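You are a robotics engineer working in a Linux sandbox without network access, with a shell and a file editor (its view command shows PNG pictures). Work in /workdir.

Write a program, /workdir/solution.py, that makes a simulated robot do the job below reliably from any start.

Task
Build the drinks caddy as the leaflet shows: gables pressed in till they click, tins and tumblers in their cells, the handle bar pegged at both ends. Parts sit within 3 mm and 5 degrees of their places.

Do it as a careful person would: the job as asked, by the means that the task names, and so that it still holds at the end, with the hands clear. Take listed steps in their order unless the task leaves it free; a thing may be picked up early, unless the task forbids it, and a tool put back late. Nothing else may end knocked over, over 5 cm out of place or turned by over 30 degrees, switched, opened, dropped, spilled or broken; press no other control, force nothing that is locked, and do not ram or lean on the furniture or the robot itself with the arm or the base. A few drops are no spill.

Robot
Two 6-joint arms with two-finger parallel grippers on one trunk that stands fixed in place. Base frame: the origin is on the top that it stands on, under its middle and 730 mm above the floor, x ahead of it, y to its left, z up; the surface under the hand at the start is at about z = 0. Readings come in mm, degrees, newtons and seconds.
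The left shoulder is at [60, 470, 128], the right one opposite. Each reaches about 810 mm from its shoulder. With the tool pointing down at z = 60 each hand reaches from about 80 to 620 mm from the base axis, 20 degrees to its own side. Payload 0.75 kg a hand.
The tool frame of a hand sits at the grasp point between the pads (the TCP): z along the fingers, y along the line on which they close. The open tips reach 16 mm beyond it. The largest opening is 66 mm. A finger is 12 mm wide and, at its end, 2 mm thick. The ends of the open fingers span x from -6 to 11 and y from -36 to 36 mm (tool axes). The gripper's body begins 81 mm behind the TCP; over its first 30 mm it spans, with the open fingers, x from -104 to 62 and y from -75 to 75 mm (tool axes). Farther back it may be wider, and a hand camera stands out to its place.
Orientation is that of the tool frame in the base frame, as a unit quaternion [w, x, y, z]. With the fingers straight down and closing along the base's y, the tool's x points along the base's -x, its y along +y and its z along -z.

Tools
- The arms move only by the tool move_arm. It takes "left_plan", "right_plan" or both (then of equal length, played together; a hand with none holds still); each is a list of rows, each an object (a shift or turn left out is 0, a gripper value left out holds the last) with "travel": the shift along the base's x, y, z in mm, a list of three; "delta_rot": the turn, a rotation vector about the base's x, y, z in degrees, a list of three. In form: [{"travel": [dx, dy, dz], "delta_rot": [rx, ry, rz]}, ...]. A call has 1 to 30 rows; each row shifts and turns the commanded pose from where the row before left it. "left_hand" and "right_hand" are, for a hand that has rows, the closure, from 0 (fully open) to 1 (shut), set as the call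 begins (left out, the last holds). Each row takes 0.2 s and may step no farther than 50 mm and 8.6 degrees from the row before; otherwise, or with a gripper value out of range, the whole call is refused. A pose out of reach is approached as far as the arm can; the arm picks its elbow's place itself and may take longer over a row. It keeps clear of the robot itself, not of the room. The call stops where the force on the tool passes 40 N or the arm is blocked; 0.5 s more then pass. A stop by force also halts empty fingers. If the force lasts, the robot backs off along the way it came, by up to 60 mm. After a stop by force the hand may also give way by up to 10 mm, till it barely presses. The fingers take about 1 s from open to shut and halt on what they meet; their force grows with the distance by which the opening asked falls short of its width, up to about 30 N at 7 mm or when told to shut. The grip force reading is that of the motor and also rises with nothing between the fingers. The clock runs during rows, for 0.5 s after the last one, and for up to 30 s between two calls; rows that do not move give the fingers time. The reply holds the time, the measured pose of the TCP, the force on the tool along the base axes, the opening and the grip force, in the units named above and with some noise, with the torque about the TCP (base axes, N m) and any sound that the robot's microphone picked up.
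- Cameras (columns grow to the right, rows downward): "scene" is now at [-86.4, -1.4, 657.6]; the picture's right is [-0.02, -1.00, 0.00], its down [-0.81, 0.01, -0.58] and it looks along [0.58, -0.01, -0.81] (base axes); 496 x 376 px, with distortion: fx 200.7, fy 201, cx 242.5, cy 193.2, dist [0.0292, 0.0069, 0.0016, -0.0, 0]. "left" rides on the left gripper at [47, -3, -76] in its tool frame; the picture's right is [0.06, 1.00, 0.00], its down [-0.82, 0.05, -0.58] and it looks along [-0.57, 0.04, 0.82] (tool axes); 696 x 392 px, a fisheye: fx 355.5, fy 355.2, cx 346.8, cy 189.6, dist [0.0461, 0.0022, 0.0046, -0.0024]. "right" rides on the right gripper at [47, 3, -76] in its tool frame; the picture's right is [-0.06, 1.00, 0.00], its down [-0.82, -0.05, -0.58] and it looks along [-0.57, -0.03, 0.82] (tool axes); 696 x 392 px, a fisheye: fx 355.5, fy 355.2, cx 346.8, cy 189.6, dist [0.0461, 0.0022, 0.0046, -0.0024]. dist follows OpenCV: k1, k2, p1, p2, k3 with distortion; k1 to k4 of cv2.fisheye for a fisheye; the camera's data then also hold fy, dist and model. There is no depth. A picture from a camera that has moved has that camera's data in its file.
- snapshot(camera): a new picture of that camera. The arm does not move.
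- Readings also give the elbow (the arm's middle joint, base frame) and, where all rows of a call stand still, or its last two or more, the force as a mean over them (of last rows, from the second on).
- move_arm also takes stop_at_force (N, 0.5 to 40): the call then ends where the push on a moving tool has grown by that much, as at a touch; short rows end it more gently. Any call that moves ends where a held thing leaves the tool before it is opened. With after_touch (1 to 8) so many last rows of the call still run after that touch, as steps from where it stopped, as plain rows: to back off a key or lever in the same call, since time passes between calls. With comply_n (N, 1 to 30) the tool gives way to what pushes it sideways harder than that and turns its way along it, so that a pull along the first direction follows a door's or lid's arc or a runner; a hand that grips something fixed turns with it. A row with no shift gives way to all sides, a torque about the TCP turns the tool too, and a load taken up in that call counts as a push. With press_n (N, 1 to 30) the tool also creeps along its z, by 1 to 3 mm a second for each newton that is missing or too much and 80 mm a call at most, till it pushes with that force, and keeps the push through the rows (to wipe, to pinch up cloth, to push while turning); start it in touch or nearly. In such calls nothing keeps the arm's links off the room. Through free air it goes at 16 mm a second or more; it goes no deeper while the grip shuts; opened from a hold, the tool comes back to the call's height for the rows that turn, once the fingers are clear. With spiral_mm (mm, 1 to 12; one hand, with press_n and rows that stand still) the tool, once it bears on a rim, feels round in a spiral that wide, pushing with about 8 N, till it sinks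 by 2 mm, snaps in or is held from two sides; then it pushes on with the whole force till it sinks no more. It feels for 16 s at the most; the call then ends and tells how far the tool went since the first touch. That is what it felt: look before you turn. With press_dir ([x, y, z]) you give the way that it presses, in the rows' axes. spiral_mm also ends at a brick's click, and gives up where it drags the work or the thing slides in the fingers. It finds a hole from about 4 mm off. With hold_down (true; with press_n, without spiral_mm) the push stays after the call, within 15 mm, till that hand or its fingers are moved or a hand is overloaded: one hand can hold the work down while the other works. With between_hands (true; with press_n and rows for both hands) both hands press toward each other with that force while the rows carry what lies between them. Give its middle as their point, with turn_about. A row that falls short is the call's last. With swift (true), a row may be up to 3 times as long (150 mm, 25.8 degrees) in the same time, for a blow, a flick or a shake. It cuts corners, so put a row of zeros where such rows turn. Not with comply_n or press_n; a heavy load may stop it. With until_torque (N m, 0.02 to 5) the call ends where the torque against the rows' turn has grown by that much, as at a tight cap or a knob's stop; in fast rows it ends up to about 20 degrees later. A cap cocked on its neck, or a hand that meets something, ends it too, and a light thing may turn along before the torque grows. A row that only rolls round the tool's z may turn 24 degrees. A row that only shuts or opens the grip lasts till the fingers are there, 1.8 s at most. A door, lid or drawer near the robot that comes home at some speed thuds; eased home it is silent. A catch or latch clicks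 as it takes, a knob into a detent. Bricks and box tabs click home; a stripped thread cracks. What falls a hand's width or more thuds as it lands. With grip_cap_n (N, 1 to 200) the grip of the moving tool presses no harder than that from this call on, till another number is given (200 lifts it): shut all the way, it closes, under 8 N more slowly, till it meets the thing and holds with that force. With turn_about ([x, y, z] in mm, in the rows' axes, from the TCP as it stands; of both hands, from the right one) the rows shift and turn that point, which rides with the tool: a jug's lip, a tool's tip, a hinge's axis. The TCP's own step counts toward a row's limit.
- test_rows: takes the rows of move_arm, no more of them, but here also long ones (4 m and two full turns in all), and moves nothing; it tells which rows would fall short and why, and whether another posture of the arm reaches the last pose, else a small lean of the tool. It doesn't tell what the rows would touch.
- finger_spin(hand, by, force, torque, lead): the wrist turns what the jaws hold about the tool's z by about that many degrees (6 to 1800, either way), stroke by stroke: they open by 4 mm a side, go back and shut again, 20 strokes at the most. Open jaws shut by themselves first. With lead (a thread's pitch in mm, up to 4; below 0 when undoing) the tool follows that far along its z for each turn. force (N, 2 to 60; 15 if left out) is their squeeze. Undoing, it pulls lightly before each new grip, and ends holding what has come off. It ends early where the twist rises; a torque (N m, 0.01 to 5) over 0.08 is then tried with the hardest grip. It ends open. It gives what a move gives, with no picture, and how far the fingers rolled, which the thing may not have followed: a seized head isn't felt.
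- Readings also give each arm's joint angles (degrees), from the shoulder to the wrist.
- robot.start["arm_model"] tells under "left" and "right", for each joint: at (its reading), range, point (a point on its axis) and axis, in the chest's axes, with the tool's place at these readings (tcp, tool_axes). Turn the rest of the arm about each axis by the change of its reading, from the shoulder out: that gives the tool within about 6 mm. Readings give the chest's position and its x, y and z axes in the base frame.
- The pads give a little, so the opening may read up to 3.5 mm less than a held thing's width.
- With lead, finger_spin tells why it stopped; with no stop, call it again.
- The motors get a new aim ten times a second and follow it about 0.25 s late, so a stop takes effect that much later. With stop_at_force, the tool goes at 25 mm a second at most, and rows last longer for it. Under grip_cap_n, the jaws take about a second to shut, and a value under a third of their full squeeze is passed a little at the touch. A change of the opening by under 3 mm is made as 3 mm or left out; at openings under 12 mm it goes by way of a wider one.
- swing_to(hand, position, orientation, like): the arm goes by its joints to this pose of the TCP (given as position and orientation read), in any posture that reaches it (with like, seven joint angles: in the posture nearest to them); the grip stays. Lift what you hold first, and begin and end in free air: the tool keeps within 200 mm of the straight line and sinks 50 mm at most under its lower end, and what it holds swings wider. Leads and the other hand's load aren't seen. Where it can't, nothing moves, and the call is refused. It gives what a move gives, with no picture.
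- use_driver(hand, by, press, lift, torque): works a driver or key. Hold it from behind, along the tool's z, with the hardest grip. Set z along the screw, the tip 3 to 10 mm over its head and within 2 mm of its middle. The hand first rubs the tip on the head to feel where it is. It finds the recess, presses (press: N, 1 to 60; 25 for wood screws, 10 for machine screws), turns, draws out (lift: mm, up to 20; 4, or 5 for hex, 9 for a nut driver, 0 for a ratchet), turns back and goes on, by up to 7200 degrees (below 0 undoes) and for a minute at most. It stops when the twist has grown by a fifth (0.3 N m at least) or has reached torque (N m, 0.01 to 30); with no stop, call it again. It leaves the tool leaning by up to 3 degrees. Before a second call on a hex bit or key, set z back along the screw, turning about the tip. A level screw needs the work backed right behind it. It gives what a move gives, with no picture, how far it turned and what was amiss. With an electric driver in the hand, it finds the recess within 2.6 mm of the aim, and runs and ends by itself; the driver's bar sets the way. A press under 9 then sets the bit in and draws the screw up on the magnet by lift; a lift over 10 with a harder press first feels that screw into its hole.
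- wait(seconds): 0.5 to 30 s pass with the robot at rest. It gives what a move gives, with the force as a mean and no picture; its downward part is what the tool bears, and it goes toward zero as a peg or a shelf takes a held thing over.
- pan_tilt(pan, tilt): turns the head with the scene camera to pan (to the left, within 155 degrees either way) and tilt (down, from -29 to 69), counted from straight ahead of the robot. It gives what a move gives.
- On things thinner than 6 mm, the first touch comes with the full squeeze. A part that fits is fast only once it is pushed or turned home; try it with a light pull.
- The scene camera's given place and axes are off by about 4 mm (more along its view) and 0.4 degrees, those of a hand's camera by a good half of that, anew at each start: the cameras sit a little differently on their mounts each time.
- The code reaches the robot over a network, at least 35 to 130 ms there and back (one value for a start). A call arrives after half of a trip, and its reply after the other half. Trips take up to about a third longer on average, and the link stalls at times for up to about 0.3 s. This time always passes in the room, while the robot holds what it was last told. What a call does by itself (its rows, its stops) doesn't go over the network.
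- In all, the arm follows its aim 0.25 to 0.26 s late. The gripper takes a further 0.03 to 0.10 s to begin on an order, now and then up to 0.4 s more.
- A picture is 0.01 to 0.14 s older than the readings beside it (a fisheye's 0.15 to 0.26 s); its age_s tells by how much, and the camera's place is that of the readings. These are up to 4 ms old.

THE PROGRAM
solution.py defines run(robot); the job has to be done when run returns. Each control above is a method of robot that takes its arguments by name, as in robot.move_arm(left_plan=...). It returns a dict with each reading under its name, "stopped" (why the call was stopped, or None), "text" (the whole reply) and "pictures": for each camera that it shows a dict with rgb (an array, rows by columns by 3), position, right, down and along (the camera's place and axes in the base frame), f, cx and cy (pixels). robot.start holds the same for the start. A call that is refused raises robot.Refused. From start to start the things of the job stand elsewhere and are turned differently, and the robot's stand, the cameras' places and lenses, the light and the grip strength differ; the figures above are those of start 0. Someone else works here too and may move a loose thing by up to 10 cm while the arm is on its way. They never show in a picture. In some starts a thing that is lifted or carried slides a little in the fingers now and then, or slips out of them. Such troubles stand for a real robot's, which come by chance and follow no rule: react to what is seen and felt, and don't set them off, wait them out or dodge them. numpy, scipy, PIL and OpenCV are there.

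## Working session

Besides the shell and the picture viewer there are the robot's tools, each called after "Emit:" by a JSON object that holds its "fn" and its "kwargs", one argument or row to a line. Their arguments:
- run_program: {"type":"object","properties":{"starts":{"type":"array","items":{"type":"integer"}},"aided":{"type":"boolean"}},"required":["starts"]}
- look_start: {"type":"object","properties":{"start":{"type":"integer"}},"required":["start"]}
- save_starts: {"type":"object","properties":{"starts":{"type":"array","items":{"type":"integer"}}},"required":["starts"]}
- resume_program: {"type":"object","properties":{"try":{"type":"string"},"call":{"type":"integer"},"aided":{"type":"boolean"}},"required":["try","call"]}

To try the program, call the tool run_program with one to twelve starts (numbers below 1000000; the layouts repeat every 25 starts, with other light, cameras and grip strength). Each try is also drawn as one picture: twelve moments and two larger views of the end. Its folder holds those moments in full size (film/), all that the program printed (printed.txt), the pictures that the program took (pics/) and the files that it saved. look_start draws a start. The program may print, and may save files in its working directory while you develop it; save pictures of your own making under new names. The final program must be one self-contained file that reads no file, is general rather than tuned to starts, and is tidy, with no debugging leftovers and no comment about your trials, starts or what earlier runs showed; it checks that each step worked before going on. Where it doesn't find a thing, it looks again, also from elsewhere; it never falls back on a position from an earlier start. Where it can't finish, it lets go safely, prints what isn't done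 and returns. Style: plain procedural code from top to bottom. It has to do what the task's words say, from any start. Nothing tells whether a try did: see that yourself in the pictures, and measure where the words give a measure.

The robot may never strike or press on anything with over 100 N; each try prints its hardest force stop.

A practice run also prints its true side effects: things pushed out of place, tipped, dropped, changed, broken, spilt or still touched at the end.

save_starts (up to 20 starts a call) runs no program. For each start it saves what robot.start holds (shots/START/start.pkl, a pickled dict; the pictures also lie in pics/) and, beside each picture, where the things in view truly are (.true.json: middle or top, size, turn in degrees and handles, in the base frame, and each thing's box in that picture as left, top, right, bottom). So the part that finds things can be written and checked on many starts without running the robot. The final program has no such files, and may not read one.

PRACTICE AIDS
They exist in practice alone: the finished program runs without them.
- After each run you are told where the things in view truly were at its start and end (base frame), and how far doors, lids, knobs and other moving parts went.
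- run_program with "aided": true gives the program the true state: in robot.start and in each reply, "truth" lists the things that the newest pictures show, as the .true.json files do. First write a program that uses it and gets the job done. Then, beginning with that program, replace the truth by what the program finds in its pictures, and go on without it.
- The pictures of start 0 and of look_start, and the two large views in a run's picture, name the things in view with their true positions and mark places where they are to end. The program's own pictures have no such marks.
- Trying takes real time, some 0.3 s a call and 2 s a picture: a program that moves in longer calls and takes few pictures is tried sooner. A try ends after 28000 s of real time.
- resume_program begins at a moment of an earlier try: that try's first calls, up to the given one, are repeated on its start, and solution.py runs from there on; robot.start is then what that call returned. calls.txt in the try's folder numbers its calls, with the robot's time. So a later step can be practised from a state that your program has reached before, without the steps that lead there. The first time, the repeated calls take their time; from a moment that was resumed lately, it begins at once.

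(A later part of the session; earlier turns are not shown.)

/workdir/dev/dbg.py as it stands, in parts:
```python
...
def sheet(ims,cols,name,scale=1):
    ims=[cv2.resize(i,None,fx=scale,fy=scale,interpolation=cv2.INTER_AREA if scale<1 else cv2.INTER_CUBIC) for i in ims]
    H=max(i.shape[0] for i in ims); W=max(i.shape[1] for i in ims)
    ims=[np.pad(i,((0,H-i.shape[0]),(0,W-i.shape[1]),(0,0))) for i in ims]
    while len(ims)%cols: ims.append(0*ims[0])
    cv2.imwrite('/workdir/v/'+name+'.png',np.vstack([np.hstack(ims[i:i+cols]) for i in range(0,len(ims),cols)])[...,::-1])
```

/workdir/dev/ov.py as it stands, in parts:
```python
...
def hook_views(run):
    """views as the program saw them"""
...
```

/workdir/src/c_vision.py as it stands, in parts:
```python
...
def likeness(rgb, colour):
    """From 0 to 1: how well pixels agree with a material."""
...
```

```bash
cd /workdir && cat src/h_measuring.py
```

```text
# ---------------------------------------------------------------- measuring with the hand cameras

PLAY = {"divider": [0.3, 0.3, 0.3, 1.2, 0.2, 0.2], "gable": [0.3, 0.3, 0.3, 1, 0.2, 0.2],
        "middle rail": [0.3, 0.3, 0.3, 0.5, 0.2, 0.1], "side rail": [0.3, 0.3, 0.3, 0.5, 0.2, 0.1],
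        "bar": [0.7, 0.3, 0.3, 1, 0.1, 0.1], "peg": [0.5, 0.5, 1, 1, 1, 0]}
CAN_PLAY, RACK_PLAY = [1, 1, 0.3, 0.2, 0.2, 0], [3, 0.5, 0.3, 1.5, 0.2, 0.4]
SEEN, FOUND = 0.25, 0.35


def group_freedoms(job, base, doubt):
    """How a thing on the table, and each part that it carries, may be off. The parts start from their seats."""
    group = group_of(job, base)
    put_group(job, base, base.T)
    swing = 1.5 * math.degrees(doubt / norm(base.shape.high - base.shape.low))
    rise, tilt = max(1, 0.3 * doubt), 2 if base.kind == "peg" else max(0.2, 0.04 * doubt)
    if abs(wrap(lean(base.T), 90)) > 8:
        rise, tilt = doubt, swing
    middle = pose(apply(base.T, (base.shape.low + base.shape.high) / 2))
    whole = freedom([doubt, doubt, rise, tilt, tilt, swing * (lean(base.T) > 8 or base.kind not in CANS)], group, frame=middle)
    return [whole] + [freedom(PLAY.get(part.kind, CAN_PLAY) if part.done else RACK_PLAY, [part]) for part in group[1:]]


def reaches_for(views, T, doubt):
    """How many pixels to either side of its expected place an edge is looked for, round by round."""
    grain = min(norm(T[:3, 3] - view.T[:3, 3]) / view.focus[0] for view in views)
    return int(min(30, max(6, 2.5 * doubt / grain))), 4, 3


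def refine(job, base, views, doubt, tries=0):
    """Fits a thing and what it carries to pictures. The second picture's camera may be off against the first."""
    views = [Record(**dict(vars(view), screens=[Record(**vars(screen)) for screen in view.screens])) for view in views]
    freedoms = group_freedoms(job, base, doubt)
    freedoms += [freedom([2, 2, 2, 0.4, 0.4, 0.4], views=[view], frame=base.T) for view in views[1:]]
    return fit_widely(views, group_of(job, base), placed_bodies(job), freedoms, reaches_for(views, base.T, doubt), tries)


def note_seat(part):
    part.seat = inverse(part.base.T) @ part.T


def confirm(job, part, views, doubt):
    """Fits a thing to pictures, and looks round there unless it fits firmly. If it is not where it was, the step ends."""
    def worth(result):
        return support(result, *group) + result.firmness

    base, before = part.base or part, part.T
    group, result = group_of(job, base), refine(job, base, views, doubt, tries=10)
    if base.kind in STANDING and (result.firmness < FIRM or support(result, *group) < FOUND):
        base.last_seen = base.T
        found = find_standing(job, base, views[:1], before[:3, 3] - 220, before[:3, 3] + 220)
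        if found and worth(found := refine(job, base, views, 3, tries=10)) > worth(result) + 0.05:
            result = found
        for body, T in zip(group, result.poses):
            body.T = T
    for lost in (base, part):
        if support(result, *group_of(job, lost)) < FOUND:
            distrust(job, lost)
            raise Trouble(f"the {lost.kind} is gone from its place")
    if part.base:
        note_seat(part)
    if norm(gap(before, part.T)[:3]) > 15:
        raise Trouble(f"the {part.kind} is not where it was")


def check_caddy(job):
    """Makes sure with the head camera that the caddy stands about as it did."""
    before = job.floor.T
    result = refine(job, job.floor, [look(job, "scene")], 4)
    put_group(job, job.floor, before)
    if support(result, *group_of(job, job.floor)) < 0.45:
        lose(job, job.floor)
        raise Trouble("the caddy is not where it was")


def goal(job, part, seat):
    """Where a part is to end. A peg goes where the bar's hole is."""
    T, bar = job.floor.T @ seat, parts_of(job, "bar")[0]
    if part.kind != "peg":
        return T
    planned = apply(job.floor.T, [np.sign(seat[0, 3]) * HOLE_SPOT, 0, HOLE_HEIGHT])
    return shifted(T, min(apply(bar.T, [[-HOLE_SPOT, 0, 0], [HOLE_SPOT, 0, 0]]) - planned, key=norm))


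def is_seated(job, part, seat):
    off = inverse(goal(job, part, seat)) @ part.T
    askew = 0 if HANDLING[part.kind].round else abs(wrap(heading(off[:3, 0]), 180))
    return norm(off[:3, 3] * [1, 1, 0.6]) < (2.2 if part.kind in CANS else 2.5) and max(lean(off), askew) < 4.5


def offset(job, part, seat):
    """How far a part is short of its seat, and how far its leading end is off to the side."""
    way = HANDLING[part.kind].way
    T = inverse(goal(job, part, seat)) @ part.T
    end = -way * (-part.shape.corners @ way).max()
    off = apply(T, end) - end
    return off @ way, norm(off - (off @ way) * way)


def entered_seat(job, part):
    """The open seat, turned as a part is, through whose last opening that part has got; None if there is none."""
    rules = HANDLING[part.kind]
    for seat in open_seats(job, part.kind):
        seat = min(seat @ rules.turns, key=lambda T: norm(gap(job.floor.T @ T, part.T)[3:]))
        short, aside = offset(job, part, seat)
        if abs(short) < rules.gates[-1] - 3 and aside < 8 and norm(gap(job.floor.T @ seat, part.T)[3:]) < 15:
            return seat
    return None


def shows_in_seat(job, part, views):
    """Measures a part that stands loose in the caddy; tells whether the pictures show it about there."""
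    freedoms = [freedom(2.5 * np.array(PLAY.get(part.kind, CAN_PLAY)), [part])]
    freedoms += [freedom([1, 1, 1, 0.3, 0.3, 0.3], views=[view], frame=job.floor.T) for view in views[1:]]
    result = fit_widely(views, group_of(job, job.floor), placed_bodies(job), freedoms, reaches_for(views, part.T, 3), 3)
    return support(result, part) > (0.5 if part.kind == "peg" else SEEN)


def check_seats(job, parts, views):
    """Checks that parts are in their seats, with a closer look where there is doubt. Any other is to be set in again."""
    def measure(parts, views):
        confirm(job, job.floor, views, 3)
        if parts_of(job, "bar")[0].done:
            measure_bar(job, views)
        return {id(part): shows_in_seat(job, part, views) for part in parts}

    shown = measure(parts, views)
    for part in [part for part in parts if not (shown[id(part)] and is_seated(job, part, part.seat))]:
        put_group(job, job.floor, job.floor.T)
        top = apply(part.T, (part.shape.high[2] - 15) * UP)
        if not measure([part], look_twice(job, top, (200, 250), part))[id(part)]:
            lose(job, part)
        elif not is_seated(job, part, part.seat):
            part.base, part.done = None, False
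    for part in parts:
        if not part.done:
            raise Trouble(f"the {part.kind} is off its place")


def hidden_share(eye, points, bodies):
    distances = np.linalg.norm(points - eye, axis=1)
    return (cast(bodies, eye, unit(points - eye))[0] < distances - 2).mean()


def telling_viewpoints(job, arm, part, places, choices, cost, avoided=(), screens=()):
    """Free viewpoints that are cheap and from which little is hidden of a part at some places, the best first."""
    points = np.vstack([apply(T, part.shape.marks[::1 + len(part.shape.marks) // 50]) for T in places])
    others = [body for body in placed_bodies(job) if body is not part] + list(screens)
    free = itertools.islice(free_viewpoints(job, arm, choices, cost, avoided), 40)
    return sorted(free, key=lambda choice: cost(choice) + 60 * hidden_share((choice.T @ arm.camera)[:3, 3], points, others))


def inspect(job, arm, part, near):
    """A slanting picture of a part, from a viewpoint near a posture of an arm or else from the other hand."""
    def cost(choice):
        slant = 0.7 if HANDLING[part.kind].round else abs(rz(choice.azimuth)[:, 0] @ part.T[:3, 1])
        steep = 15 * (abs(choice.dip - 57) > 10)
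        return 0.3 * np.abs(choice.q - near).max() + 0.1 * choice.distance + 40 * abs(slant - 0.7) + steep

    def look_with(looker):
        choices = viewpoints(job, looker, apply(part.T, part.shape.marks).mean(0), (35, 50, 65, 80), (210, 250, 300))
        return look_from(job, looker, telling_viewpoints(job, looker, part, [part.T], choices, cost))

    other = job.arms[OTHER[arm.hand]]
    try:
        return look_with(arm)
    except NoWay:
        if other.holds:
            raise
    near = other.q
    return look_with(other)


def watch(job, arm, seat):
    """A picture from the other hand, brought to where it sees the held part's way in from the side and is clear of the arm."""
    def cost(choice):
        across = abs(rz(choice.azimuth)[:, 0] @ tool(arm)[:3, 1])
        return 0.05 * effort(watcher, choice.q) + 0.15 * choice.distance + 50 * (1 - across) + 0.5 * abs(choice.dip - 35)

    watcher, part, rules = job.arms[OTHER[arm.hand]], arm.holds, HANDLING[arm.holds.kind]
    choices = viewpoints(job, watcher, apply(seat, rules.gates[-1] * rules.way), (20, 35, 50), (180, 220, 270, 330),
                         range(0, 360, 15))
    path = postures(arm, place_poses(part.kind, seat, arm.grip[None])[0, 0])
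    avoided = [body for q in [(arm.q + path[0]) / 2, *path] for body in arm_bodies(arm, q)]
    try:
        choices = telling_viewpoints(job, watcher, part, [seat @ rules.arrival, seat], choices, cost, avoided, arm_bodies(arm, path[0]))
        return look_from(job, watcher, choices, travel)
    except NoWay:
        park(job, watcher)
        return look(job, watcher.hand)


def slip_freedom(arm, doubt):
    """How a held part may have slid between the pads; a small one turns more easily."""
    ease = np.clip(150 / norm(arm.holds.shape.high - arm.holds.shape.low), 1, 3)
    return freedom([doubt, 0.3, doubt, 0.7 * ease, doubt * ease, 0.7], [arm.holds], frame=tool(arm) @ pose(PAD))


def measure_bar(job, views):
    """Measures how the bar lies in the gables' holes."""
    bar = parts_of(job, "bar")[0]
    fit_widely(views, [bar], placed_bodies(job), [freedom([2.5, 0.3, 0.3, 1, 0.1, 0.1], [bar])], (8, 4, 3), 6)
    bar.seat = shifted(bar.seat, gap(bar.seat, inverse(job.floor.T) @ bar.T)[:3] * [1, 0, 0])


def find_in_fingers(job, arm, views, least):
    """Where the held part shows best, with at least some support, however it has slid or swung; None if nowhere."""
    part, pad, found = arm.holds, tool(arm) @ pose(PAD), [(least, None)]
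    before, held = part.T, pose(-PAD) @ inverse(arm.grip)
    for angle in sorted(range(-84, 85, 12), key=abs):
        part.T = pad @ pose(R=ry(angle)) @ held
        result = fit_widely(views, [part], placed_bodies(job), [slip_freedom(arm, 7)], (24, 6, 4, 3), 1 if angle else 20)
        found.append((support(result, part) - 0.1 * bool(angle), part.T))
        if result.firmness > FIRM:
            break
    part.T = before
    return max(found, key=lambda item: item[0])[1]


def check_swing(job, arm, view):
    """Makes sure, with a picture from the hand that holds it, that a part has not swung far round."""
    part, before = arm.holds, arm.holds.T
    shown = support(fit_widely([view], [part], placed_bodies(job), [slip_freedom(arm, 4)], (16, 4, 3), 2), part)
    part.T = before
    if shown < SEEN and (T := find_in_fingers(job, arm, [view], 0.55)) is not None:
        part.T, arm.grip = T, inverse(T) @ tool(arm)
        raise Trouble(f"the {part.kind} has slid in the fingers")


def measure_hold(job, arm, doubt):
    """Measures the caddy and the held part against the hand that holds it, with both hand cameras."""
    part, group, views = arm.holds, group_of(job, job.floor), [look(job, arm.hand), look(job, OTHER[arm.hand])]
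    caddy, before = job.floor.T, part.T
    freedoms = [slip_freedom(arm, doubt), freedom([3, 3, 3, 0.5, 0.5, 0.5], views=views[1:], frame=caddy)]
    freedoms += group_freedoms(job, job.floor, doubt)
    result = fit_widely(views, group + [part], placed_bodies(job), freedoms, (int(4 + 3 * doubt), 4, 3))
    if support(result, *group) < FOUND:
        part.T = before
        put_group(job, job.floor, caddy)
        raise Trouble("the caddy does not show where it should")
    shown = support(result, part)
    doubtful = shown < (SEEN if entered_seat(job, part) is not None else 0.55 if part.kind == "peg" else FOUND)
    if doubtful and (better := find_in_fingers(job, arm, views, max(SEEN, shown + 0.1))) is not None:
        part.T = better
    elif shown < SEEN:
        part.T = before
        raise Trouble(f"the {part.kind} does not show in the fingers")
    arm.grip = inverse(part.T) @ tool(arm)
    if part.kind == "peg":
        measure_bar(job, views)
    if norm(gap(before, part.T)[3:]) > 10:
        raise Trouble(f"the {part.kind} has turned in the fingers")


def measure_offer(job, giver, doubt):
    """Measures a held part against the hand that is to take it over."""
    part, views = giver.holds, [look(job, OTHER[giver.hand]), look(job, giver.hand)]
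    freedoms = [slip_freedom(giver, doubt), freedom([2, 2, 2, 0.5, 0.5, 0.5], [part], views[1:], tool(giver))]
    result = fit_widely(views, [part], placed_bodies(job), freedoms, (int(8 + 4 * doubt), 4, 3))
    giver.grip = inverse(part.T) @ tool(giver)
    return result


# ---------------------------------------------------------------- searching with the hand cameras

SEARCH_PATTERN = [np.zeros(3)] + [rz(angle)[:, 0] * radius for radius, angles in (
    (130, (0, 120, 240, 60, 180, 300)), (250, range(0, 360, 30))) for angle in angles]


def rest_poses(part):
    """The ways in which a part comes to rest on the table; a peg also rests in its rack."""
    turns = [np.eye(3), rx(86.7 if part.kind == "tumbler" else 90)] + [rx(180)] * (part.kind == "peg")
    poses = [pose(-(part.shape.corners @ R[2]).min() * UP, R) for R in turns]
    return poses + ([shifted(poses[0], 14 * UP), shifted(poses[1], 10 * UP)] if part.kind == "peg" else [])


def patches(job, view, part):
    """Spots on the table where a picture shows a patch that may be the part, and that nothing known explains."""
    image = colour_map(view, part.shape.colour, expected_sight(view, placed_bodies(job)))
    mask = ndimage.binary_opening(image > 0.1, iterations=1 + 2 * view.fisheye)
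    _, _, stats, middles = cv2.connectedComponentsWithStats(np.uint8(mask))
    rays = rays_through(view, middles)
    distances = (25 - view.T[2, 3]) / np.minimum(rays[:, 2], -0.2)
    spots = view.T[:3, 3] + rays * distances[:, None]
    sizes = stats[:, cv2.CC_STAT_AREA] * (distances / view.focus[0]) ** 2 / np.sort(part.shape.high - part.shape.low)[1:].prod()
    on_table = (spots[:, 0] > 0) & (spots[:, :2] @ WALL_WAYS.T < job.walls).all(1) & (rays[:, 2] < -0.3)
    return list(spots[1:][(on_table & (sizes > 0.08) & (sizes < 2))[1:]])


def look_down(job, spot, distances, part=None, away_from=None):
    """A picture of a spot from above, in which a part there shows; if another is given, from well apart from that one."""
    free = [arm for arm in job.arms.values() if not arm.holds]
    arm = job.arms[away_from.camera] if away_from else min(free, key=lambda arm: norm(spot - SHOULDER[arm.hand]))

    def cost(choice):
        apart = norm((choice.T @ arm.camera)[:3, 3] - away_from.T[:3, 3]) if away_from else 160
        return 0.1 * effort(arm, choice.q) + 0.3 * abs(apart - 160) + 0.5 * abs(choice.dip - (50 if part else 70))

    choices = viewpoints(job, arm, spot, (45, 58, 70, 85), distances)
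    return look_from(job, arm, telling_viewpoints(job, arm, part, [part.T], choices, cost) if part
                     else free_viewpoints(job, arm, choices, cost))


def look_twice(job, spot, distances, part=None):
    first = look_down(job, spot, distances, part)
    return [first, look_down(job, spot, distances + (distances[-1] + 50,), part, first)]


def measure_rack(job, views):
    """Measures the rack of the rails and pegs anew, if the pictures show it."""
    rack, before = job.racks[1], job.racks[1].T
    if support(refine(job, rack, views, 4), *group_of(job, rack)) < SEEN:
        put_group(job, rack, before)


def sunk_share(job, part):
    """How much of a part's core would lie in the table or in other things; what sticks out below it may be in a hole."""
    core = part.shape.marks[part.shape.marks[:, 2] > (0 if lean(part.T) < 12 else -np.inf)]
    points = apply(part.T, (core + core.mean(0)) / 2)
    depths = [depth_in(body.shape, apply(inverse(body.T), points)) for body in fixed_obstacles(job, [part])]
    return (np.min(depths + [above_ground(job, points)], axis=0) < -2).mean()


def lid_first(tin, views):
    """The pose of a tin, turned end for end if the pictures show its paint on what was taken for its bare foot."""
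    paint = 0
    for view, (z, side) in itertools.product(views, ((88, 1), (0, -1))):
        face = apply(tin.T, round_piece((15, z)))
        facing = side * unit(view.T[:3, 3] - face.mean(0)) @ tin.T[:3, 2]
        paint += max(0, facing) * side * (likeness(sample(view.rgb, project(view, face)), tin.shape.colour).mean() - 0.5)
    return tin.T @ pose(92 * UP, rx(180)) if paint < 0 else tin.T


def find_in_views(job, part, views, spot):
    """Looks for a part in pictures of a spot: lying anyhow, where it was before, or in a seat. Tells whether it is there."""
    radius = 25 + norm(part.shape.high - part.shape.low) / 2
    low, high = [*(spot[:2] - radius), 0], [*(spot[:2] + radius), 20 + radius]
    seats = open_seats(job, part.kind) if next_kind(job) == part.kind else []
    guesses = [part.came_from, part.last_seen] + [goal(job, part, seat) for seat in seats]
    if part.kind == "peg" and job.racks[1].T is not None:
        measure_rack(job, views)
        guesses += [job.racks[1].T @ pose([x, 50, 40]) for x in (-30, 30)]
    known, found = placed_bodies(job), []
    guesses = [T for T in guesses if T is not None and norm(T[:2, 3] - spot[:2]) < radius]
    guesses += [T @ rest for rest in rest_poses(part) for T, _ in hunt(views, [new_body(part.kind, rest)], low, high, known)]
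    askew = [T for T, _ in hunt(views, [new_body(part.kind, np.eye(4))], low, high, known, resting=False, count=3)]
    part.base = None
    for number, part.T in enumerate(guesses + askew):
        refine(job, part, views, 4, tries=3)
        result = refine(job, part, views, 2)
        if part.kind in LIDS and lean(part.T) > 45:
            part.T = lid_first(part, views)
        doubt = sunk_share(job, part) + 0.08 * (number >= len(guesses)) + 0.1 * misses_near(job, part.kind, part.T)
        doubt += (part.kind in CANS) * lean(part.T) / 1200
        found.append((support(result, part) + 0.3 * result.firmness - doubt, part.T))
    best = max(found, key=lambda item: item[0], default=(0, None))
    part.T = best[1] if best[0] > 0.5 else None
    return part.T is not None


def look_closely(job, part, spot):
    """Looks for a part in two close pictures of a spot; tells whether it is there."""
    with contextlib.suppress(NoWay):
        views = look_twice(job, spot * [1, 1, 0] + 25 * UP, (210, 260) if part.kind == "peg" else (280, 330))
        return find_in_views(job, part, views, spot)
    return False


def search(job, parts, middle, looks, views=()):
    """Looks round a spot, ever farther out, and closely at each patch that may be one of some like parts."""
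    def pictures():
        yield from views
        for step in SEARCH_PATTERN[:looks]:
            with contextlib.suppress(NoWay):
                yield look_down(job, (middle + step) * [1, 1, 0] + 20 * UP, (300, 360))

    missing, checked = [part for part in parts if part.T is None], []
    for view in pictures() if missing else ():
        for spot in sorted(patches(job, view, missing[0]), key=lambda spot: norm(spot - middle))[:4]:
            if all(norm(spot - other) > 25 for other in checked) and norm(spot - middle) < 150 + 15 * looks:
                checked.append(spot)
                if look_closely(job, missing[0], spot):
                    checked[-1] = missing.pop(0).T[:3, 3]
            if not missing:
                return
```

```bash
cd /workdir && ls runs/046_start150 runs/046_start150/pics | head -50; cat runs/046_start150/printed.txt | head -20; head -c 2500 runs/046_start150/log.txt; cat dev/ov.py
```

```text
runs/046_start150:
calls.txt
film
film.png
log.pkl
log.txt
pics
printed.txt
solution.py

runs/046_start150/pics:
000_left.json
000_left.png
000_right.json
000_right.png
000_scene.json
000_scene.png
006_scene.json
006_scene.png
009_scene.json
009_scene.png
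012_scene.json
012_scene.png
016_scene.json
016_scene.png
019_scene.json
019_scene.png
022_scene.json
022_scene.png
026_scene.json
026_scene.png
029_scene.json
029_scene.png
032_scene.json
032_scene.png
036_scene.json
036_scene.png
039_scene.json
039_scene.png
042_scene.json
042_scene.png
Trying again: the caddy's floor or a rack of its parts is not to be seen.
Trying again: the caddy's floor or a rack of its parts is not to be seen.
Trying again: the caddy's floor or a rack of its parts is not to be seen.
FAILED Trouble("the caddy's floor or a rack of its parts is not to be seen")
[38 126] Traceback (most recent call last):
  File "solution.py", line 2929, in run
    job=start_job(robot); build(job); P('BUILT'); print('BUILT')
  File "solution.py", line 2876, in start_job
    job=new_job(robot); prepare(job); P('walls',job.walls,[(b.kind[:6],None if b.T is None else b.T[:3,3].round()) for b in job.bodies if b.base is None])
                        ~~~~~~~^^^^^
  File "solution.py", line 2613, in prepare
    get_bearings(job)
    ~~~~~~~~~~~~^^^^^
  File "solution.py", line 2605, in get_bearings
    raise Trouble("the caddy's floor or a rack of its parts is not to be seen")
<run_path>.Trouble: the caddy's floor or a rack of its parts is not to be seen

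[38 126] cpu 111.376489209
import sys; sys.path.insert(0,'/workdir/dev')
from dbg import *
exec(source())
def draw(view,bodies,scale=2,col=(0,255,255)):
    im=cv2.resize(view.rgb.clip(0,255).astype(np.uint8),None,fx=scale,fy=scale,interpolation=cv2.INTER_CUBIC)
    eye=view.T[:3,3]
    for b in bodies:
        s=b.shape; p=apply(b.T,s.marks); r=unit(p-eye); f1=((s.one@b.T[:3,:3].T)*r).sum(1)<0; f2=((s.two@b.T[:3,:3].T)*r).sum(1)<0
        ok=np.where((s.one*s.two).sum(1)>.9,f1!=f2,f1|f2)
        d=cast(bodies,eye,r)[0]; ok&=d>np.linalg.norm(p-eye,axis=1)-1
        for u in project(view,p[ok]):
            if abs(u).max()<3000: cv2.circle(im,tuple(int(c) for c in np.round(((u+.5)*scale-.5)*16)),14,col,-1,cv2.LINE_AA,4)
    return im[::-1,::-1].copy() if view.fisheye else im
import json
KIND={'caddy floor':'floor','handle bar':'bar','handle peg':'peg','orange powder tin':'orange tin','lemon powder tin':'lemon tin','berry powder tin':'berry tin','steel tumbler':'tumbler'}
def from_truth(things,racks=True):
    out=[]; seen=set()
    for t in things:
        k=KIND.get(t['name'],t['name']); c=np.array(t['centre'],float)
        if k not in SHAPES or (k,tuple(c)) in seen: continue
        seen.add((k,tuple(c)))
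        R=rz(t['yaw']+(90 if k in('divider','gable') else 0)); s=SHAPES[k]
        b=new_body(k,pose(c-R@((s.low+s.high)/2),R)); b.tilt=t['tilt']; out.append(b)
    if racks:
        m=[b for b in out if b.kind=='middle rail']; sr=[b for b in out if b.kind=='side rail']
        if m and sr:
            T=m[0].T.copy(); T[2,3]=0
            if apply(inverse(T),sr[0].T[:3,3])[1]>0: T=T@pose(R=rz(180))
            out.append(new_body('rail rack',T))
        d=sorted([b for b in out if b.kind=='divider'],key=lambda b:b.T[1,3])
        if len(d)==2:
            T=d[0].T.copy(); T[2,3]=0
            if T[1,1]<0: T=T@pose(R=rz(180))
            out.append(new_body('plate rack',T@pose([0,67.5,0])))
    return out
def shot(s):
    S=pickle.load(open(f'/workdir/shots/{s}/start.pkl','rb')); th=[]
    for c in ['scene','left','right']: th+=json.load(open(f'/workdir/shots/{s}/pics/000_{c}.true.json'))['things']
    return S,from_truth(th)
SHOTS=list(range(30))+list(range(50,55))+list(range(75,80))
def show(view,res,scale=2,gain=1.3):
    im=cv2.resize((view.rgb*gain).clip(0,255).astype(np.uint8),None,fx=scale,fy=scale,interpolation=cv2.INTER_CUBIC)
    for m in res.marks:
        if m.view is view:
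            for u,h in zip(project(view,m.points),m.hits):
                cv2.circle(im,tuple(int(c) for c in np.round(((u+.5)*scale-.5)*16)),14,(0,255,255) if h else (255,0,255),-1,cv2.LINE_AA,4)
    return im[::-1,::-1].copy() if view.fisheye else im
CAL={'left':([0.73,-0.07,-0.14,-1.58,0.9,0.03],[-0.39,-1.07,0.51,-0.34,0.1,0.08]),'right':([-0.69,-0.21,0.12,1.51,-0.07,-2.66],[-1.1,0.49,-0.14,-0.3,0.04,0.04])}
def log_views(run,cal=CAL):
    L=load(run); out=[]; tag=''
    for n,k,r in L:
        if n=='note': tag=k.get('tag','')
        if 'left_position' in r: last=r
        if n=='snapshot':
            h=k['camera']; P=r['pictures'][h]; Ts={g:forward(g,read_joints(g,last)+cal[g][0]) for g in HANDS}; scr=[]
            for g in HANDS: scr+=gripper_bodies(Ts[g],last[g+'_grip_width'])[:2 if g==h else 3]
            T=given_pose(P) if h=='scene' else Ts[h]@inverse(forward(h,read_joints(h,last)))@given_pose(P)@twist(np.array(cal[h][1]))
            v=new_view(h,P,T,scr); v.tag=tag; v.tools=Ts; out.append(v)
    return out
def hook_views(run):
    """views as the program saw them"""
    L=load(run); out=[]
    for i,(n,k,r) in enumerate(L):
        if n=='note' and 'screens' in k:
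            h,P=list(L[i-1][2]['pictures'].items())[0]; scr=[]
            for g in HANDS: scr+=arm_bodies(Record(hand=g,q=k['qs'][g],offsets=0,base=k.get('bases',{}).get(g,np.eye(4)),opening=k['op'][g]))[:2 if g==h else 9]
            v=new_view(h,P,k['T'],scr); v.raw=P; v.rgb=v.rgb*(k['gain'] if np.ndim(k['gain']) else 1); v.k=k; v.who=k['who']; v.call=sum(1 for x in L[1:i] if x[0]!='note'); out.append(v)
    return out
def top_view(v,z=0,res=3,xr=(-250,850),yr=(-800,900)):
    x,y=np.meshgrid(np.arange(xr[1],xr[0],-res),np.arange(yr[1],yr[0],-res),indexing='ij'); u=project(v,np.stack([x,y,0*x+z],-1))
    im=(sample(v.rgb,u)*in_picture(v,u)[...,None]).clip(0,255).astype(np.uint8)
    for a in range(-200,xr[1],100): im[int((xr[1]-a)/res),::3]=255
    for a in range(yr[0]//100*100+100,yr[1],100): im[::3 if a else 1,int((yr[1]-a)/res)]=255
    return im
def truth_job(s):
    S,B=shot(s); job=new_job(Record(start=S)); B=list(B)
    for b in job.bodies:
        if b.base is None:
            m=[x for x in B if x.kind==b.kind]
            if m: b.T=m[0].T; B=[x for x in B if x is not m[0]]
    for b in job.bodies:
        if b.base is not None: b.T=b.base.T@b.seat
    scr=[b for a in job.arms.values() for b in arm_bodies(a)]
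    v=new_view('scene',S['pictures']['scene'],given_pose(S['pictures']['scene']),scr+[new_body('post',np.eye(4),POST)]); g=table_gains(v,placed_bodies(job)); v.rgb*=1 if g is None else g
    map_room(job,[v]); job.walls=np.array([750,max(590,job.walls[1]),900]); job.view=v; job.margin=15
    return job
def cp(f):
    j=pickle.load(open('/workdir/runs/'+f+'.pkl','rb'))
    for b in j.bodies: b.shape=SHAPES[b.kind]
    return j
_cp=cp
def cp(f):
    import glob
    j=_cp(glob.glob('/workdir/runs/'+f.replace('/','*/')+'.pkl')[0][14:-4])
    for a in j.arms.values():
        if a.holds: a.hold=HANDLING[a.holds.kind].sets[a.hold]
    return j
def why(job,arm,q,points=None):
    points=hand_points(arm.opening,arm.holds,arm.grip) if points is None else points
    r=[(round(clearance(NOWHERE,arm,[q],points,[b]),1),b.kind) for b in obstacles(job,arm)]+[(round(clearance(job,arm,[q],points,[]),1),'room')]
    return sorted(r)[:3]
```

```bash
cd /workdir && cat src/c_vision.py
```

```text
# ---------------------------------------------------------------- pictures

def project(view, points):
    """Pixels of points in the base frame."""
    x, y, z = np.moveaxis((points - view.T[:3, 3]) @ view.T[:3, :3], -1, 0)
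    k = view.dist
    if view.fisheye:
        r = np.hypot(x, y) + 1e-9
        t = np.arctan2(r, z)
        scale = t * np.polyval([k[3], k[2], k[1], k[0], 1], t * t) / r
        a, b = x * scale, y * scale
    else:
        x, y = (x / np.maximum(z, 1)).clip(-2, 2), (y / np.maximum(z, 1)).clip(-2, 2)
        rr = x * x + y * y
        scale = np.polyval([k[4], k[1], k[0], 1], rr)
        a = x * scale + 2 * k[2] * x * y + k[3] * (rr + 2 * x * x)
        b = y * scale + 2 * k[3] * x * y + k[2] * (rr + 2 * y * y)
    return np.stack([a, b], -1) * view.focus + view.centre


def rays_through(view, pixels):
    K = np.array([[view.focus[0], 0, view.centre[0]], [0, view.focus[1], view.centre[1]], [0, 0, 1]])
    undistort = cv2.fisheye.undistortPoints if view.fisheye else cv2.undistortPoints
    flat = undistort(np.asarray(pixels, float).reshape(-1, 1, 2), K, view.dist)[:, 0]
    return unit(np.c_[flat, np.ones(len(flat))]) @ view.T[:3, :3].T


def given_pose(picture):
    u, _, v = np.linalg.svd(np.array([picture["right"], picture["down"], picture["along"]]).T)
    return pose(picture["position"], u @ v)


def new_view(camera, picture, T, screens):
    """A picture with its camera's pose and the parts of the robot that screen things in it."""
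    return Record(camera=camera, T=T, screens=screens, rgb=picture["rgb"].astype(np.float32),
                  focus=np.array([picture["f"], picture["fy"]]), centre=np.array([picture["cx"], picture["cy"]]),
                  dist=np.array(picture["dist"], float), fisheye=picture["model"] == "fisheye")


def in_picture(view, pixels, border=0):
    return ((pixels > border) & (pixels < np.array(view.rgb.shape[1::-1]) - 1 - border)).all(-1)


def sample(image, pixels):
    flat = pixels.reshape(len(pixels), -1, 2).astype(np.float32)
    values = cv2.remap(image, flat, None, cv2.INTER_LINEAR, borderMode=cv2.BORDER_REPLICATE)
    return values.reshape(pixels.shape[:-1] + image.shape[2:])


def hue_of(rgb):
    """Red and blue against green, which shade leaves about the same."""
    logs = np.log(rgb + 6)
    return logs[..., ::2] - logs[..., 1:2]


HUES = {"table": (-0.23, -0.07), "wood": (0.13, -0.44), "brown": (0.34, -0.56), "peg": (0.33, -0.54),
        "red": (0.9, -0.2), "blue": (-0.5, 0.36), "orange": (0.6, -0.95), "yellow": (0.06, -1.3), "purple": (0.5, 0.66)}
LOOK_ALIKES = {"wood": ("brown", "peg"), "brown": ("wood", "peg", "orange"), "peg": ("brown", "orange"),
               "steel": ("orange", "yellow", "purple"), "dark steel": ("steel", "orange", "yellow", "purple")}
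GLOSSY = {"steel": 0.6, "orange": 0, "yellow": 0, "purple": 0}  # their rims mirror; so much counts with any colour


def likeness(rgb, colour):
    """From 0 to 1: how well pixels agree with a material."""
    if colour == "black":
        return 1 / (1 + (rgb[..., 1] / 50) ** 4)
    if colour == "dark steel":
        return likeness(rgb, "steel") / (1 + (rgb[..., 1] / 95) ** 6)
    if colour == "steel":
        tolerance = 0.06 + 0.16 / (1 + (rgb[..., 1:2] / 60) ** 8)
        return 1 / (1 + ((((hue_of(rgb) - (-0.02, 0.03)) / tolerance) ** 2).sum(-1) / 4) ** 2)
    usual = np.array(HUES[colour])
    size, way = norm(usual), unit(usual)
    miss = hue_of(rgb) - usual
    along = miss @ way
    spread = (along / np.where(along > 0, 0.4 * size, 0.24 * size)) ** 2
    spread += (miss @ [-way[1], way[0]] / (0.04 + 0.07 * size)) ** 2
    if colour == "peg":
        spread += (np.minimum(0, miss @ [1, 0.35]) / 0.033) ** 2 + (30 / (rgb[..., 1] + 1)) ** 4
    return 1 / (1 + (spread / 4) ** 2)


def table_gains(view, bodies):
    """The gains that give the bare table its usual hue; None where too little of it shows."""
    height, width = view.rgb.shape[:2]
    pixels = np.stack(np.meshgrid(np.arange(6, width, 12), np.arange(6, height, 12)), -1).reshape(-1, 2)
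    rays = rays_through(view, pixels)
    ground = view.T[:3, 3] - rays * view.T[2, 3] / np.minimum(rays[:, 2:], -1e-3)
    rgb = sample(cv2.blur(view.rgb, (5, 5)), pixels)
    bare = (ground[:, 0] > 60) & (ground[:, 0] < 500) & (np.abs(ground[:, 1]) < 420)
    bare &= (cast(bodies + view.screens, view.T[:3, 3], rays)[1] < 0) & (rgb[:, 1] > 55) & (rgb[:, 1] < 230)
    bare &= np.linalg.norm(hue_of(rgb) - HUES["table"], axis=1) < 0.22
    if bare.sum() < 40:
        return None
    red, blue = np.exp(1.06 * (HUES["table"] - np.median(hue_of(rgb[bare]), axis=0)))
    return np.array([red, 1, blue], np.float32) * 120 / np.median(rgb[bare, 1])


# ---------------------------------------------------------------- fitting shapes to edges

FIRM = 0.35


def freedom(spread, bodies=(), views=(), frame=None):
    """A way in which some bodies and cameras may be off together: three shifts and three turns in a frame."""
    frame = (list(bodies) + list(views))[0].T if frame is None else frame
    return Record(spread=np.array(spread, float), bodies=list(bodies), views=list(views), frame=frame.copy())


def among(thing, things):
    return any(thing is other for other in things)


def visible_marks(view, body, scene):
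    """The body's edge marks that should show in a picture, and what should lie on their two sides."""
    shape, R, eye = body.shape, body.T[:3, :3], view.T[:3, 3]
    points = apply(body.T, shape.marks)
    distance = np.linalg.norm(points - eye, axis=1)
    sight = (points - eye) / distance[:, None]
    one, two = shape.one @ R.T, shape.two @ R.T
    front_one, front_two = (one * sight).sum(1) < 0, (two * sight).sum(1) < 0
    across = np.cross(sight, shape.along @ R.T)
    pixels = project(view, points)
    outline_only = ((one * two).sum(1) > 0.9) | (shape.colour == "steel")
    keep = np.where(outline_only, front_one != front_two, front_one | front_two)
    keep &= in_picture(view, pixels, 4) & (np.linalg.norm(across, axis=1) > 0.25) & (sight @ view.T[:3, 2] > 0.3)
    keep = np.flatnonzero(keep)
    keep = keep[np.unique(pixels[keep] // 3, axis=0, return_index=True)[1]]
    if len(keep) < 3:
        return None
    points, distance, sight, across = points[keep], distance[keep], sight[keep], unit(across[keep])
    across *= np.sign((across * (one + two)[keep]).sum(1))[:, None]
    aside = across * 1.2 / view.focus[0]
    reach, met, normals = cast(scene, eye, unit(np.vstack([sight - aside, sight + aside])))
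    reach, met, normals = reach.reshape(2, -1), met.reshape(2, -1), normals.reshape(2, -1, 3)
    colours = np.array([other.shape.colour for other in scene] + ["table"])[met]
    flush = (colours[0] == colours[1]) & ((normals[0] * normals[1]).sum(1) > 0.95) & (np.abs(reach[0] - reach[1]) < 4)
    keep = (met[0] == [other is body for other in scene].index(True)) & ~flush
    keep &= (reach.min(0) > distance - 3 - 0.03 * distance) & ((colours[1] != "dark") | (reach[1] > distance + 5))
    if keep.sum() < 3:
        return None
    return Record(view=view, body=body, points=points[keep], across=across[keep] * distance[keep, None] / view.focus[0],
                  along=np.cross(sight, across)[keep] * distance[keep, None] / view.focus[0],
                  same=(colours[0] == colours[1])[keep], lit=(normals[0, :, 2] - normals[1, :, 2])[keep])


def find_edges(marks, reach):
    """Adds to each mark the three likeliest edges on a line across it: offsets in pixels, and weights."""
    view, colour = marks.view, marks.body.shape.colour
    pixels = project(view, marks.points)
    tangent = unit(project(view, marks.points + marks.along) - pixels)
    marks.normal = tangent[:, ::-1] * [1, -1]
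    marks.normal *= np.sign((marks.normal * (project(view, marks.points + marks.across) - pixels)).sum(1))[:, None]
    offsets = np.arange(-reach - 3, reach + 3.1, 0.5)
    lines = pixels[:, None] + marks.normal[:, None] * offsets[:, None]
    rgb = np.mean([sample(view.rgb, lines + k * tangent[:, None]) for k in (-1.2, 0, 1.2)], axis=0)
    slope = np.linalg.norm(ndimage.gaussian_filter1d(rgb, 1.3, axis=1, order=1), axis=2)
    before, here, after = slope[:, 4:-6], slope[:, 5:-5], slope[:, 6:-4]
    inner, outer = rgb[:, 1:-9], rgb[:, 9:-1]
    contrast = here / (12 + (inner + outer).mean(2) / 2)
    weights = ((here > before) & (here >= after)) * contrast ** 2 / (contrast ** 2 + 0.04 ** 2)
    brighter = np.tanh(5 * np.log((inner.sum(2) + 20) / (outer.sum(2) + 20)))
    shading = 0.5 + 0.5 * brighter * np.tanh(3 * marks.lit + 0.6)[:, None]
    own = likeness(rgb, colour)
    inside = own[:, 1:-9]
    if colour in GLOSSY:
        inside = np.maximum(GLOSSY[colour], 0.7 * ndimage.maximum_filter1d(inside, 7, origin=3) + 0.3 * inside)
    elif colour == "peg":
        shaded = likeness(rgb, "wood")
        inside = np.maximum(inside, 0.7 * shaded[:, 1:-9] * (1 - shaded[:, 9:-1]))
    weights *= (0.03 + inside) * np.where(marks.same[:, None], shading, 1 - (0.7 if colour == "steel" else 0.9) * own[:, 9:-1])
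    weights *= in_picture(view, lines[:, 5:-5], 2)
    best = np.argsort(-weights, axis=1)[:, :3]
    fine = offsets[5:-5] + (0.25 * (before - after) / np.minimum(before - 2 * here + after, -1e-6)).clip(-0.3, 0.3)
    marks.offsets, marks.weights = np.take_along_axis(fine, best, 1), np.take_along_axis(weights, best, 1)
    return marks


def edge_slopes(marks, freedoms):
    """How many pixels each mark moves across its edge for each usual error of the freedoms."""
    pixels = project(marks.view, marks.points)
    pull = np.stack([((project(marks.view, marks.points + 0.1 * axis) - pixels) * marks.normal).sum(1) * 10
                     for axis in np.eye(3)], 1)
    blocks = []
    for free in freedoms:
        R, sign = free.frame[:3, :3], among(marks.body, free.bodies) - among(marks.view, free.views)
        lever = np.radians(np.cross(marks.points - free.frame[:3, 3], pull))
        blocks.append(sign * np.hstack([pull @ R, lever @ R]) * free.spread)
    return np.hstack(blocks)


def best_step(slopes, offsets, weights, so_far, reach):
    """The errors that lay most marks on edges, and the information on them."""
    def shares(x, blur):
        miss = offsets - (x @ slopes.T)[..., None]
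        return weights * np.exp(-0.5 * (miss / blur) ** 2)

    def merit(x, blur):
        return 0.3 * np.log(0.1 + shares(x, blur).sum(-1)).sum(-1) - 0.5 * ((x + so_far) ** 2).sum(-1)

    def climb(x, blurs):
        for blur in blurs:
            share = shares(x, blur)
            share /= 0.1 + share.sum(1, keepdims=True)
            scale = 0.3 / blur ** 2
            information = scale * (slopes.T * share.sum(1)) @ slopes + np.eye(len(x))
            x = np.linalg.solve(information, scale * slopes.T @ (share * offsets).sum(1) - so_far)
        return x, information

    blurs = list(np.geomspace(max(reach / 4, 1), 0.6, 7)) + [0.6] * 2
    starts = [np.zeros(len(so_far))]
    if reach > 5:
        ways = np.linalg.svd(slopes, full_matrices=False)
        spans = np.minimum(1.3, 0.45 * reach * math.sqrt(len(slopes)) / (ways.S[:4] + 1e-9))
        tries = np.random.default_rng(0).normal(size=(400, len(spans))) * spans @ ways.Vh[:4]
        starts += list(tries[np.argsort(-merit(tries, blurs[0]))[:8]])
    return max((climb(x, blurs) for x in starts), key=lambda found: merit(found[0], 0.8))


def riders(free):
    return free.bodies + free.views + [screen for view in free.views for screen in view.screens]


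def displace(free, errors):
    change = free.frame @ twist(errors * free.spread) @ inverse(free.frame)
    for thing in riders(free):
        thing.T = change @ thing.T
    free.frame = change @ free.frame


def fit(views, bodies, scene, freedoms, reaches, start=np.zeros(6)):
    """Moves bodies and cameras, within the freedoms, till the edges agree with the pictures.

    It begins with some errors in the first freedom."""
    freedoms = [Record(**vars(free)) for free in freedoms]
    so_far, information, found = np.pad(start, (0, 6 * len(freedoms) - 6)), np.eye(6 * len(freedoms)), []
    displace(freedoms[0], start)
    for reach in reaches:
        found = [visible_marks(view, body, scene + view.screens) for view in views for body in bodies]
        found = [find_edges(marks, reach) for marks in found if marks]
        if not found:
            break
        for marks in found:
            marks.slopes = edge_slopes(marks, freedoms)
        step, information = best_step(*(np.vstack([getattr(marks, name) for marks in found])
                                        for name in ("slopes", "offsets", "weights")), so_far, reach)
        so_far += step
        for marks in found:
            marks.hits = ((np.abs(marks.offsets - (marks.slopes @ step)[:, None]) < 1.1) & (marks.weights > 0.15)).any(1)
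        for free, errors in zip(freedoms, step.reshape(-1, 6)):
            displace(free, errors)
    return Record(marks=found, information=information, errors=so_far.reshape(-1, 6))


def support(result, *bodies):
    """The share of some bodies' expected edges that the pictures showed."""
    hits = [marks.hits for marks in result.marks if among(marks.body, bodies)]
    return sum(hit.sum() for hit in hits) / (sum(len(hit) for hit in hits) + 5)


def firmness(result, bodies):
    """The support of just those edges that hold the first freedom in its worst direction."""
    shown, expected = np.zeros((6, 6)), np.zeros((6, 6))
    for marks in result.marks:
        if among(marks.body, bodies):
            slopes = marks.slopes[:, :6]
            shown += slopes[marks.hits].T @ slopes[marks.hits]
            expected += slopes.T @ slopes
    slack = (1e-3 * np.trace(expected) + 1e-9) * np.eye(6)
    return np.linalg.eigvals(np.linalg.solve(expected + slack, shown + slack * support(result, *bodies))).real.min()


def fit_widely(views, bodies, scene, freedoms, reaches, tries=10):
    """The best of some fits, each begun with what the first freedom moves somewhere else; a firm one is the last."""
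    things, judged = [thing for free in freedoms for thing in riders(free)], freedoms[0].bodies
    starts, results = [thing.T for thing in things], []
    for errors in np.vstack([np.zeros(6), 2 * np.random.default_rng(5).normal(size=(tries, 6))]):
        for thing, T in zip(things, starts):
            thing.T = T
        result = fit(views, bodies, scene, freedoms, reaches, errors * (freedoms[0].spread > 1.2))
        result.firmness, result.poses = firmness(result, judged), [thing.T for thing in things]
        results.append(result)
        if result.firmness > FIRM:
            break
    best = max(results, key=lambda result: support(result, *judged) + 0.5 * result.firmness
               + 0.03 * (result is results[0]) - 0.003 * norm(result.errors[0]) ** 2)
    for thing, T in zip(things, best.poses):
        thing.T = T
    return best


# ---------------------------------------------------------------- searching by colour

def expected_sight(view, bodies, step=3):
    """Per pixel: how far away those bodies or the robot show, and the colour that they have there."""
    height, width = view.rgb.shape[:2]
    pixels = np.stack(np.meshgrid(np.arange(0, width, step), np.arange(0, height, step)), -1) + (step - 1) / 2
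    reach, met, _ = cast(bodies + view.screens, view.T[:3, 3], rays_through(view, pixels))
    colours = np.array([body.shape.colour for body in bodies + view.screens] + ["table"])[met]
    depth, colours = (layer.reshape(pixels.shape[:2]).repeat(step, 0).repeat(step, 1)[:height, :width]
                      for layer in (reach.astype(np.float32), colours))
    return Record(depth=depth, colours=colours)


def colour_map(view, colour, expected):
    """Per pixel: above zero for the colour, below for any other, and zero where nothing can be told."""
    image = (likeness(cv2.GaussianBlur(view.rgb, (0, 0), 0.7 + 0.5 * view.fisheye), colour) - 0.4).astype(np.float32)
    explained = np.isin(expected.colours, ["dark", colour, *LOOK_ALIKES.get(colour, ())])
    image[explained] = image[[0, -1]] = image[:, [0, -1]] = 0
    return image


def agreement(view, image, depth, marks, poses, width):
    """For each pose: how well marks have their colour on the inside and, on the outline, not on the outside."""
    points, along, one, two = (np.einsum("nij,mj->nmi", poses[:, :3, :3], part) for part in marks)
    points = points + poses[:, None, :3, 3]
    sight = points - view.T[:3, 3]
    across = np.cross(sight, along)
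    across = unit(across * np.sign((across * (one + two)).sum(-1, keepdims=True)))
    outline = (one * sight).sum(-1) * (two * sight).sum(-1) < 0
    inside = project(view, points - np.where(outline[..., None], across * width, (one + two) * 1.5))
    shown = np.linalg.norm(sight, axis=-1) < sample(depth, inside) + 8
    inner, outer = sample(image, inside) * shown, sample(image, project(view, points + across * width)) * shown
    return inner.mean(1) - 0.7 * (outer * outline).sum(1) / (outline.sum(1) + 2)


def hunt(views, parts, low, high, known=(), resting=True, count=1):
    """Poses, best first and with their merits, at which a group of parts would explain the pictures.

    The parts are bodies posed in the group's frame; low and high bound the space that is searched.
    A resting group stands on the table; any other may lie anyhow."""
    random = np.random.default_rng(1)
    sights = [expected_sight(view, list(known)) for view in views]
    layers = []
    for colour in dict.fromkeys(part.shape.colour for part in parts):
        marks = np.hstack([[apply(part.T, part.shape.marks)]
                           + [way @ part.T[:3, :3].T for way in (part.shape.along, part.shape.one, part.shape.two)]
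                           for part in parts if part.shape.colour == colour])
        layers.append((marks[:, random.permutation(marks.shape[1])[:130]],
                       [colour_map(view, colour, sight) for view, sight in zip(views, sights)]))
    marks, images = layers[0]
    size = norm(np.ptp(marks[0], axis=0))
    spots = random.uniform(low, high, (300, 200, 3))
    votes = np.array([sample(image, project(view, spots)) for view, image in zip(views, images)])
    seeds = spots[(votes.min(0) > -0.1) & (votes.sum(0) > 0.15 * min(2, len(views)))]
    if not len(seeds):
        return []

    def merits(poses, blur):
        total = 0
        for layer_marks, layer_images in layers:
            for view, image, sight in zip(views, layer_images, sights):
                grain = norm(poses[0, :3, 3] - view.T[:3, 3]) / view.focus[0]
                soft = cv2.GaussianBlur(image, (0, 0), max(0.3, blur / grain))
                total = total + agreement(view, soft, sight.depth, layer_marks, poses, max(2.5, grain, blur))
        return total / len(layers) / len(views)

    free = np.array([1, 1, 0, 0, 0, 1] if resting else [1] * 6)
    poses = np.tile(np.eye(4), (4000 if size > 200 else 1200, 1, 1))
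    poses[:, :3, :3] = Rotation.from_rotvec(random.uniform(-math.pi, math.pi, (len(poses), 3)) * free[3:]).as_matrix()
    anchors = np.einsum("nij,nj->ni", poses[:, :3, :3], random.choice(marks[0], len(poses)))
    poses[:, :3, 3] = (random.choice(seeds, len(poses)) - anchors) * free[:3]
    lever = 0.35 * size * (size > 200)
    scores = merits(poses, size / 30)
    for stride, kept in zip(np.geomspace(0.1, 0.008, 9), (60, 50, 40, 30, 24, 18, 14, 12, 12)):
        poses = poses[apart(poses, scores, size * (stride if count == 1 else 0.3), lever)[:kept]].repeat(16, 0)
        steps = random.normal(size=(len(poses), 6)) * free * stride * (np.arange(len(poses)) % 16 > 0)[:, None]
        poses[:, :3, :3] = Rotation.from_rotvec(steps[:, 3:] * 2.5).as_matrix() @ poses[:, :3, :3]
        poses[:, :3, 3] += steps[:, :3] * size
        scores = merits(poses, size * stride / 3)
    return [(poses[i], scores[i]) for i in apart(poses, scores, size / 3, lever)[:count]]


def apart(poses, scores, distance, lever):
    """The numbers of the best poses, leaving out those near a better one; a turn counts by the lever."""
    spots = np.hstack([poses[:, :3, 3], lever * poses[:, :3, 0]])
    left, chosen = np.argsort(-scores), []
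    while len(left) and len(chosen) < 60:
        chosen.append(left[0])
        left = left[np.linalg.norm(spots[left] - spots[left[0]], axis=1) > distance]
    return chosen
```

```bash
cd /workdir && cat > /tmp/a.py <<'E'
import sys; sys.path.insert(0,'/workdir/dev')
from ov import *
V=hook_views('/workdir/runs/046_start150')
print(len(V),[v.k['gain'] for v in V[:3]])
ims=[v.rgb.clip(0,255).astype(np.uint8) for v in V[:3]]
ims+=[(np.dstack([likeness(v.rgb,'wood'),likeness(v.rgb,'blue'),likeness(v.rgb,'table')*.4])*255).astype(np.uint8) for v in V[:3]]
sheet(ims,3,'s150')
E
python /tmp/a.py; ls -t v | head -3; grep -n "def look(" -A28 src/e_looking.py; sed -n 1,60p src/b_shapes.py | grep -n "colour\|\"" | head -5; grep -n "TELLING" -A4 src/b_shapes.py | head -30
```

```text
12 [array([1.14, 1.25, 1.37], dtype=float32), array([1.13, 1.25, 1.37], dtype=float32), array([1.14, 1.25, 1.36], dtype=float32)]
s150.png
fs.png
a.png
9:def look(job, camera):
10-    """Takes a picture, balanced so that the table has its usual colour."""
11-    picture = job.robot.snapshot(camera=camera)["pictures"][camera]
12-    screens = []
13-    if camera == "scene":
14-        T = job.head_error @ given_pose(picture)
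15-    else:
16-        arm = job.arms[camera]
17-        arm.q = solve_joints(camera, given_pose(picture) @ inverse(arm.camera))
18-        T = camera_pose(arm)
19-        carry(arm)
20-    for arm in job.arms.values():
21-        parts = arm_bodies(arm)
22-        screens += parts[:2] if arm.hand == camera else parts
23-    view = new_view(camera, picture, T, screens)
24-    gains = table_gains(view, placed_bodies(job))
25-    if gains is not None:
26-        job.gains[camera].append(gains)
27-    if job.gains[camera]:
28-        view.rgb *= np.median(job.gains[camera][-9:], axis=0)
29-    return view
30-
31-
32-def viewpoint(arm, target, azimuth, dip, distance):
33-    """The tool's pose from which its camera sees a point between the open fingers."""
34-    R = rz(azimuth) @ ry(dip - 65) @ DOWN
35-    eye = target - distance * R @ ry(-25) @ UP
36-    return pose(eye - R @ arm.camera[:3, 3], R)
37-
13:    """A piece of 6 mm board, from its outline in x and z."""
18:    """A turned piece, from radii and heights."""
24:    """How far points lie outside a shape (near corners, somewhat less); negative inside."""
29:def make_shape(colour, pieces, spacing=5.0):
42:    shape = Record(colour=colour, planes=np.array(planes), firsts=np.array(firsts), corners=corners,
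114:TELLING = dict(LIDS, tumbler=MOUTH)
115-FINGER_SECTIONS = np.array([(-29, 30, 4, 25, -70), (-29, 30, 4, 25, -52), (-16, 17, 0, 15, -22), (-2.5, 9, 0, 2.5, 16.5)])
116-FINGER = np.vstack([box(*section, section[-1])[::2] for section in FINGER_SECTIONS])
117-FINGERS = [make_shape("dark", [FINGER * [1, side, 1]], 0) for side in (-1, 1)]
118-FINGERTIP = np.vstack([box(-1.56, 8.36, -0.07, 1.77, 15.6, 15.6), box(-11.6, 13.85, 2.72, 13.88, -12, -12)])[::2]
```

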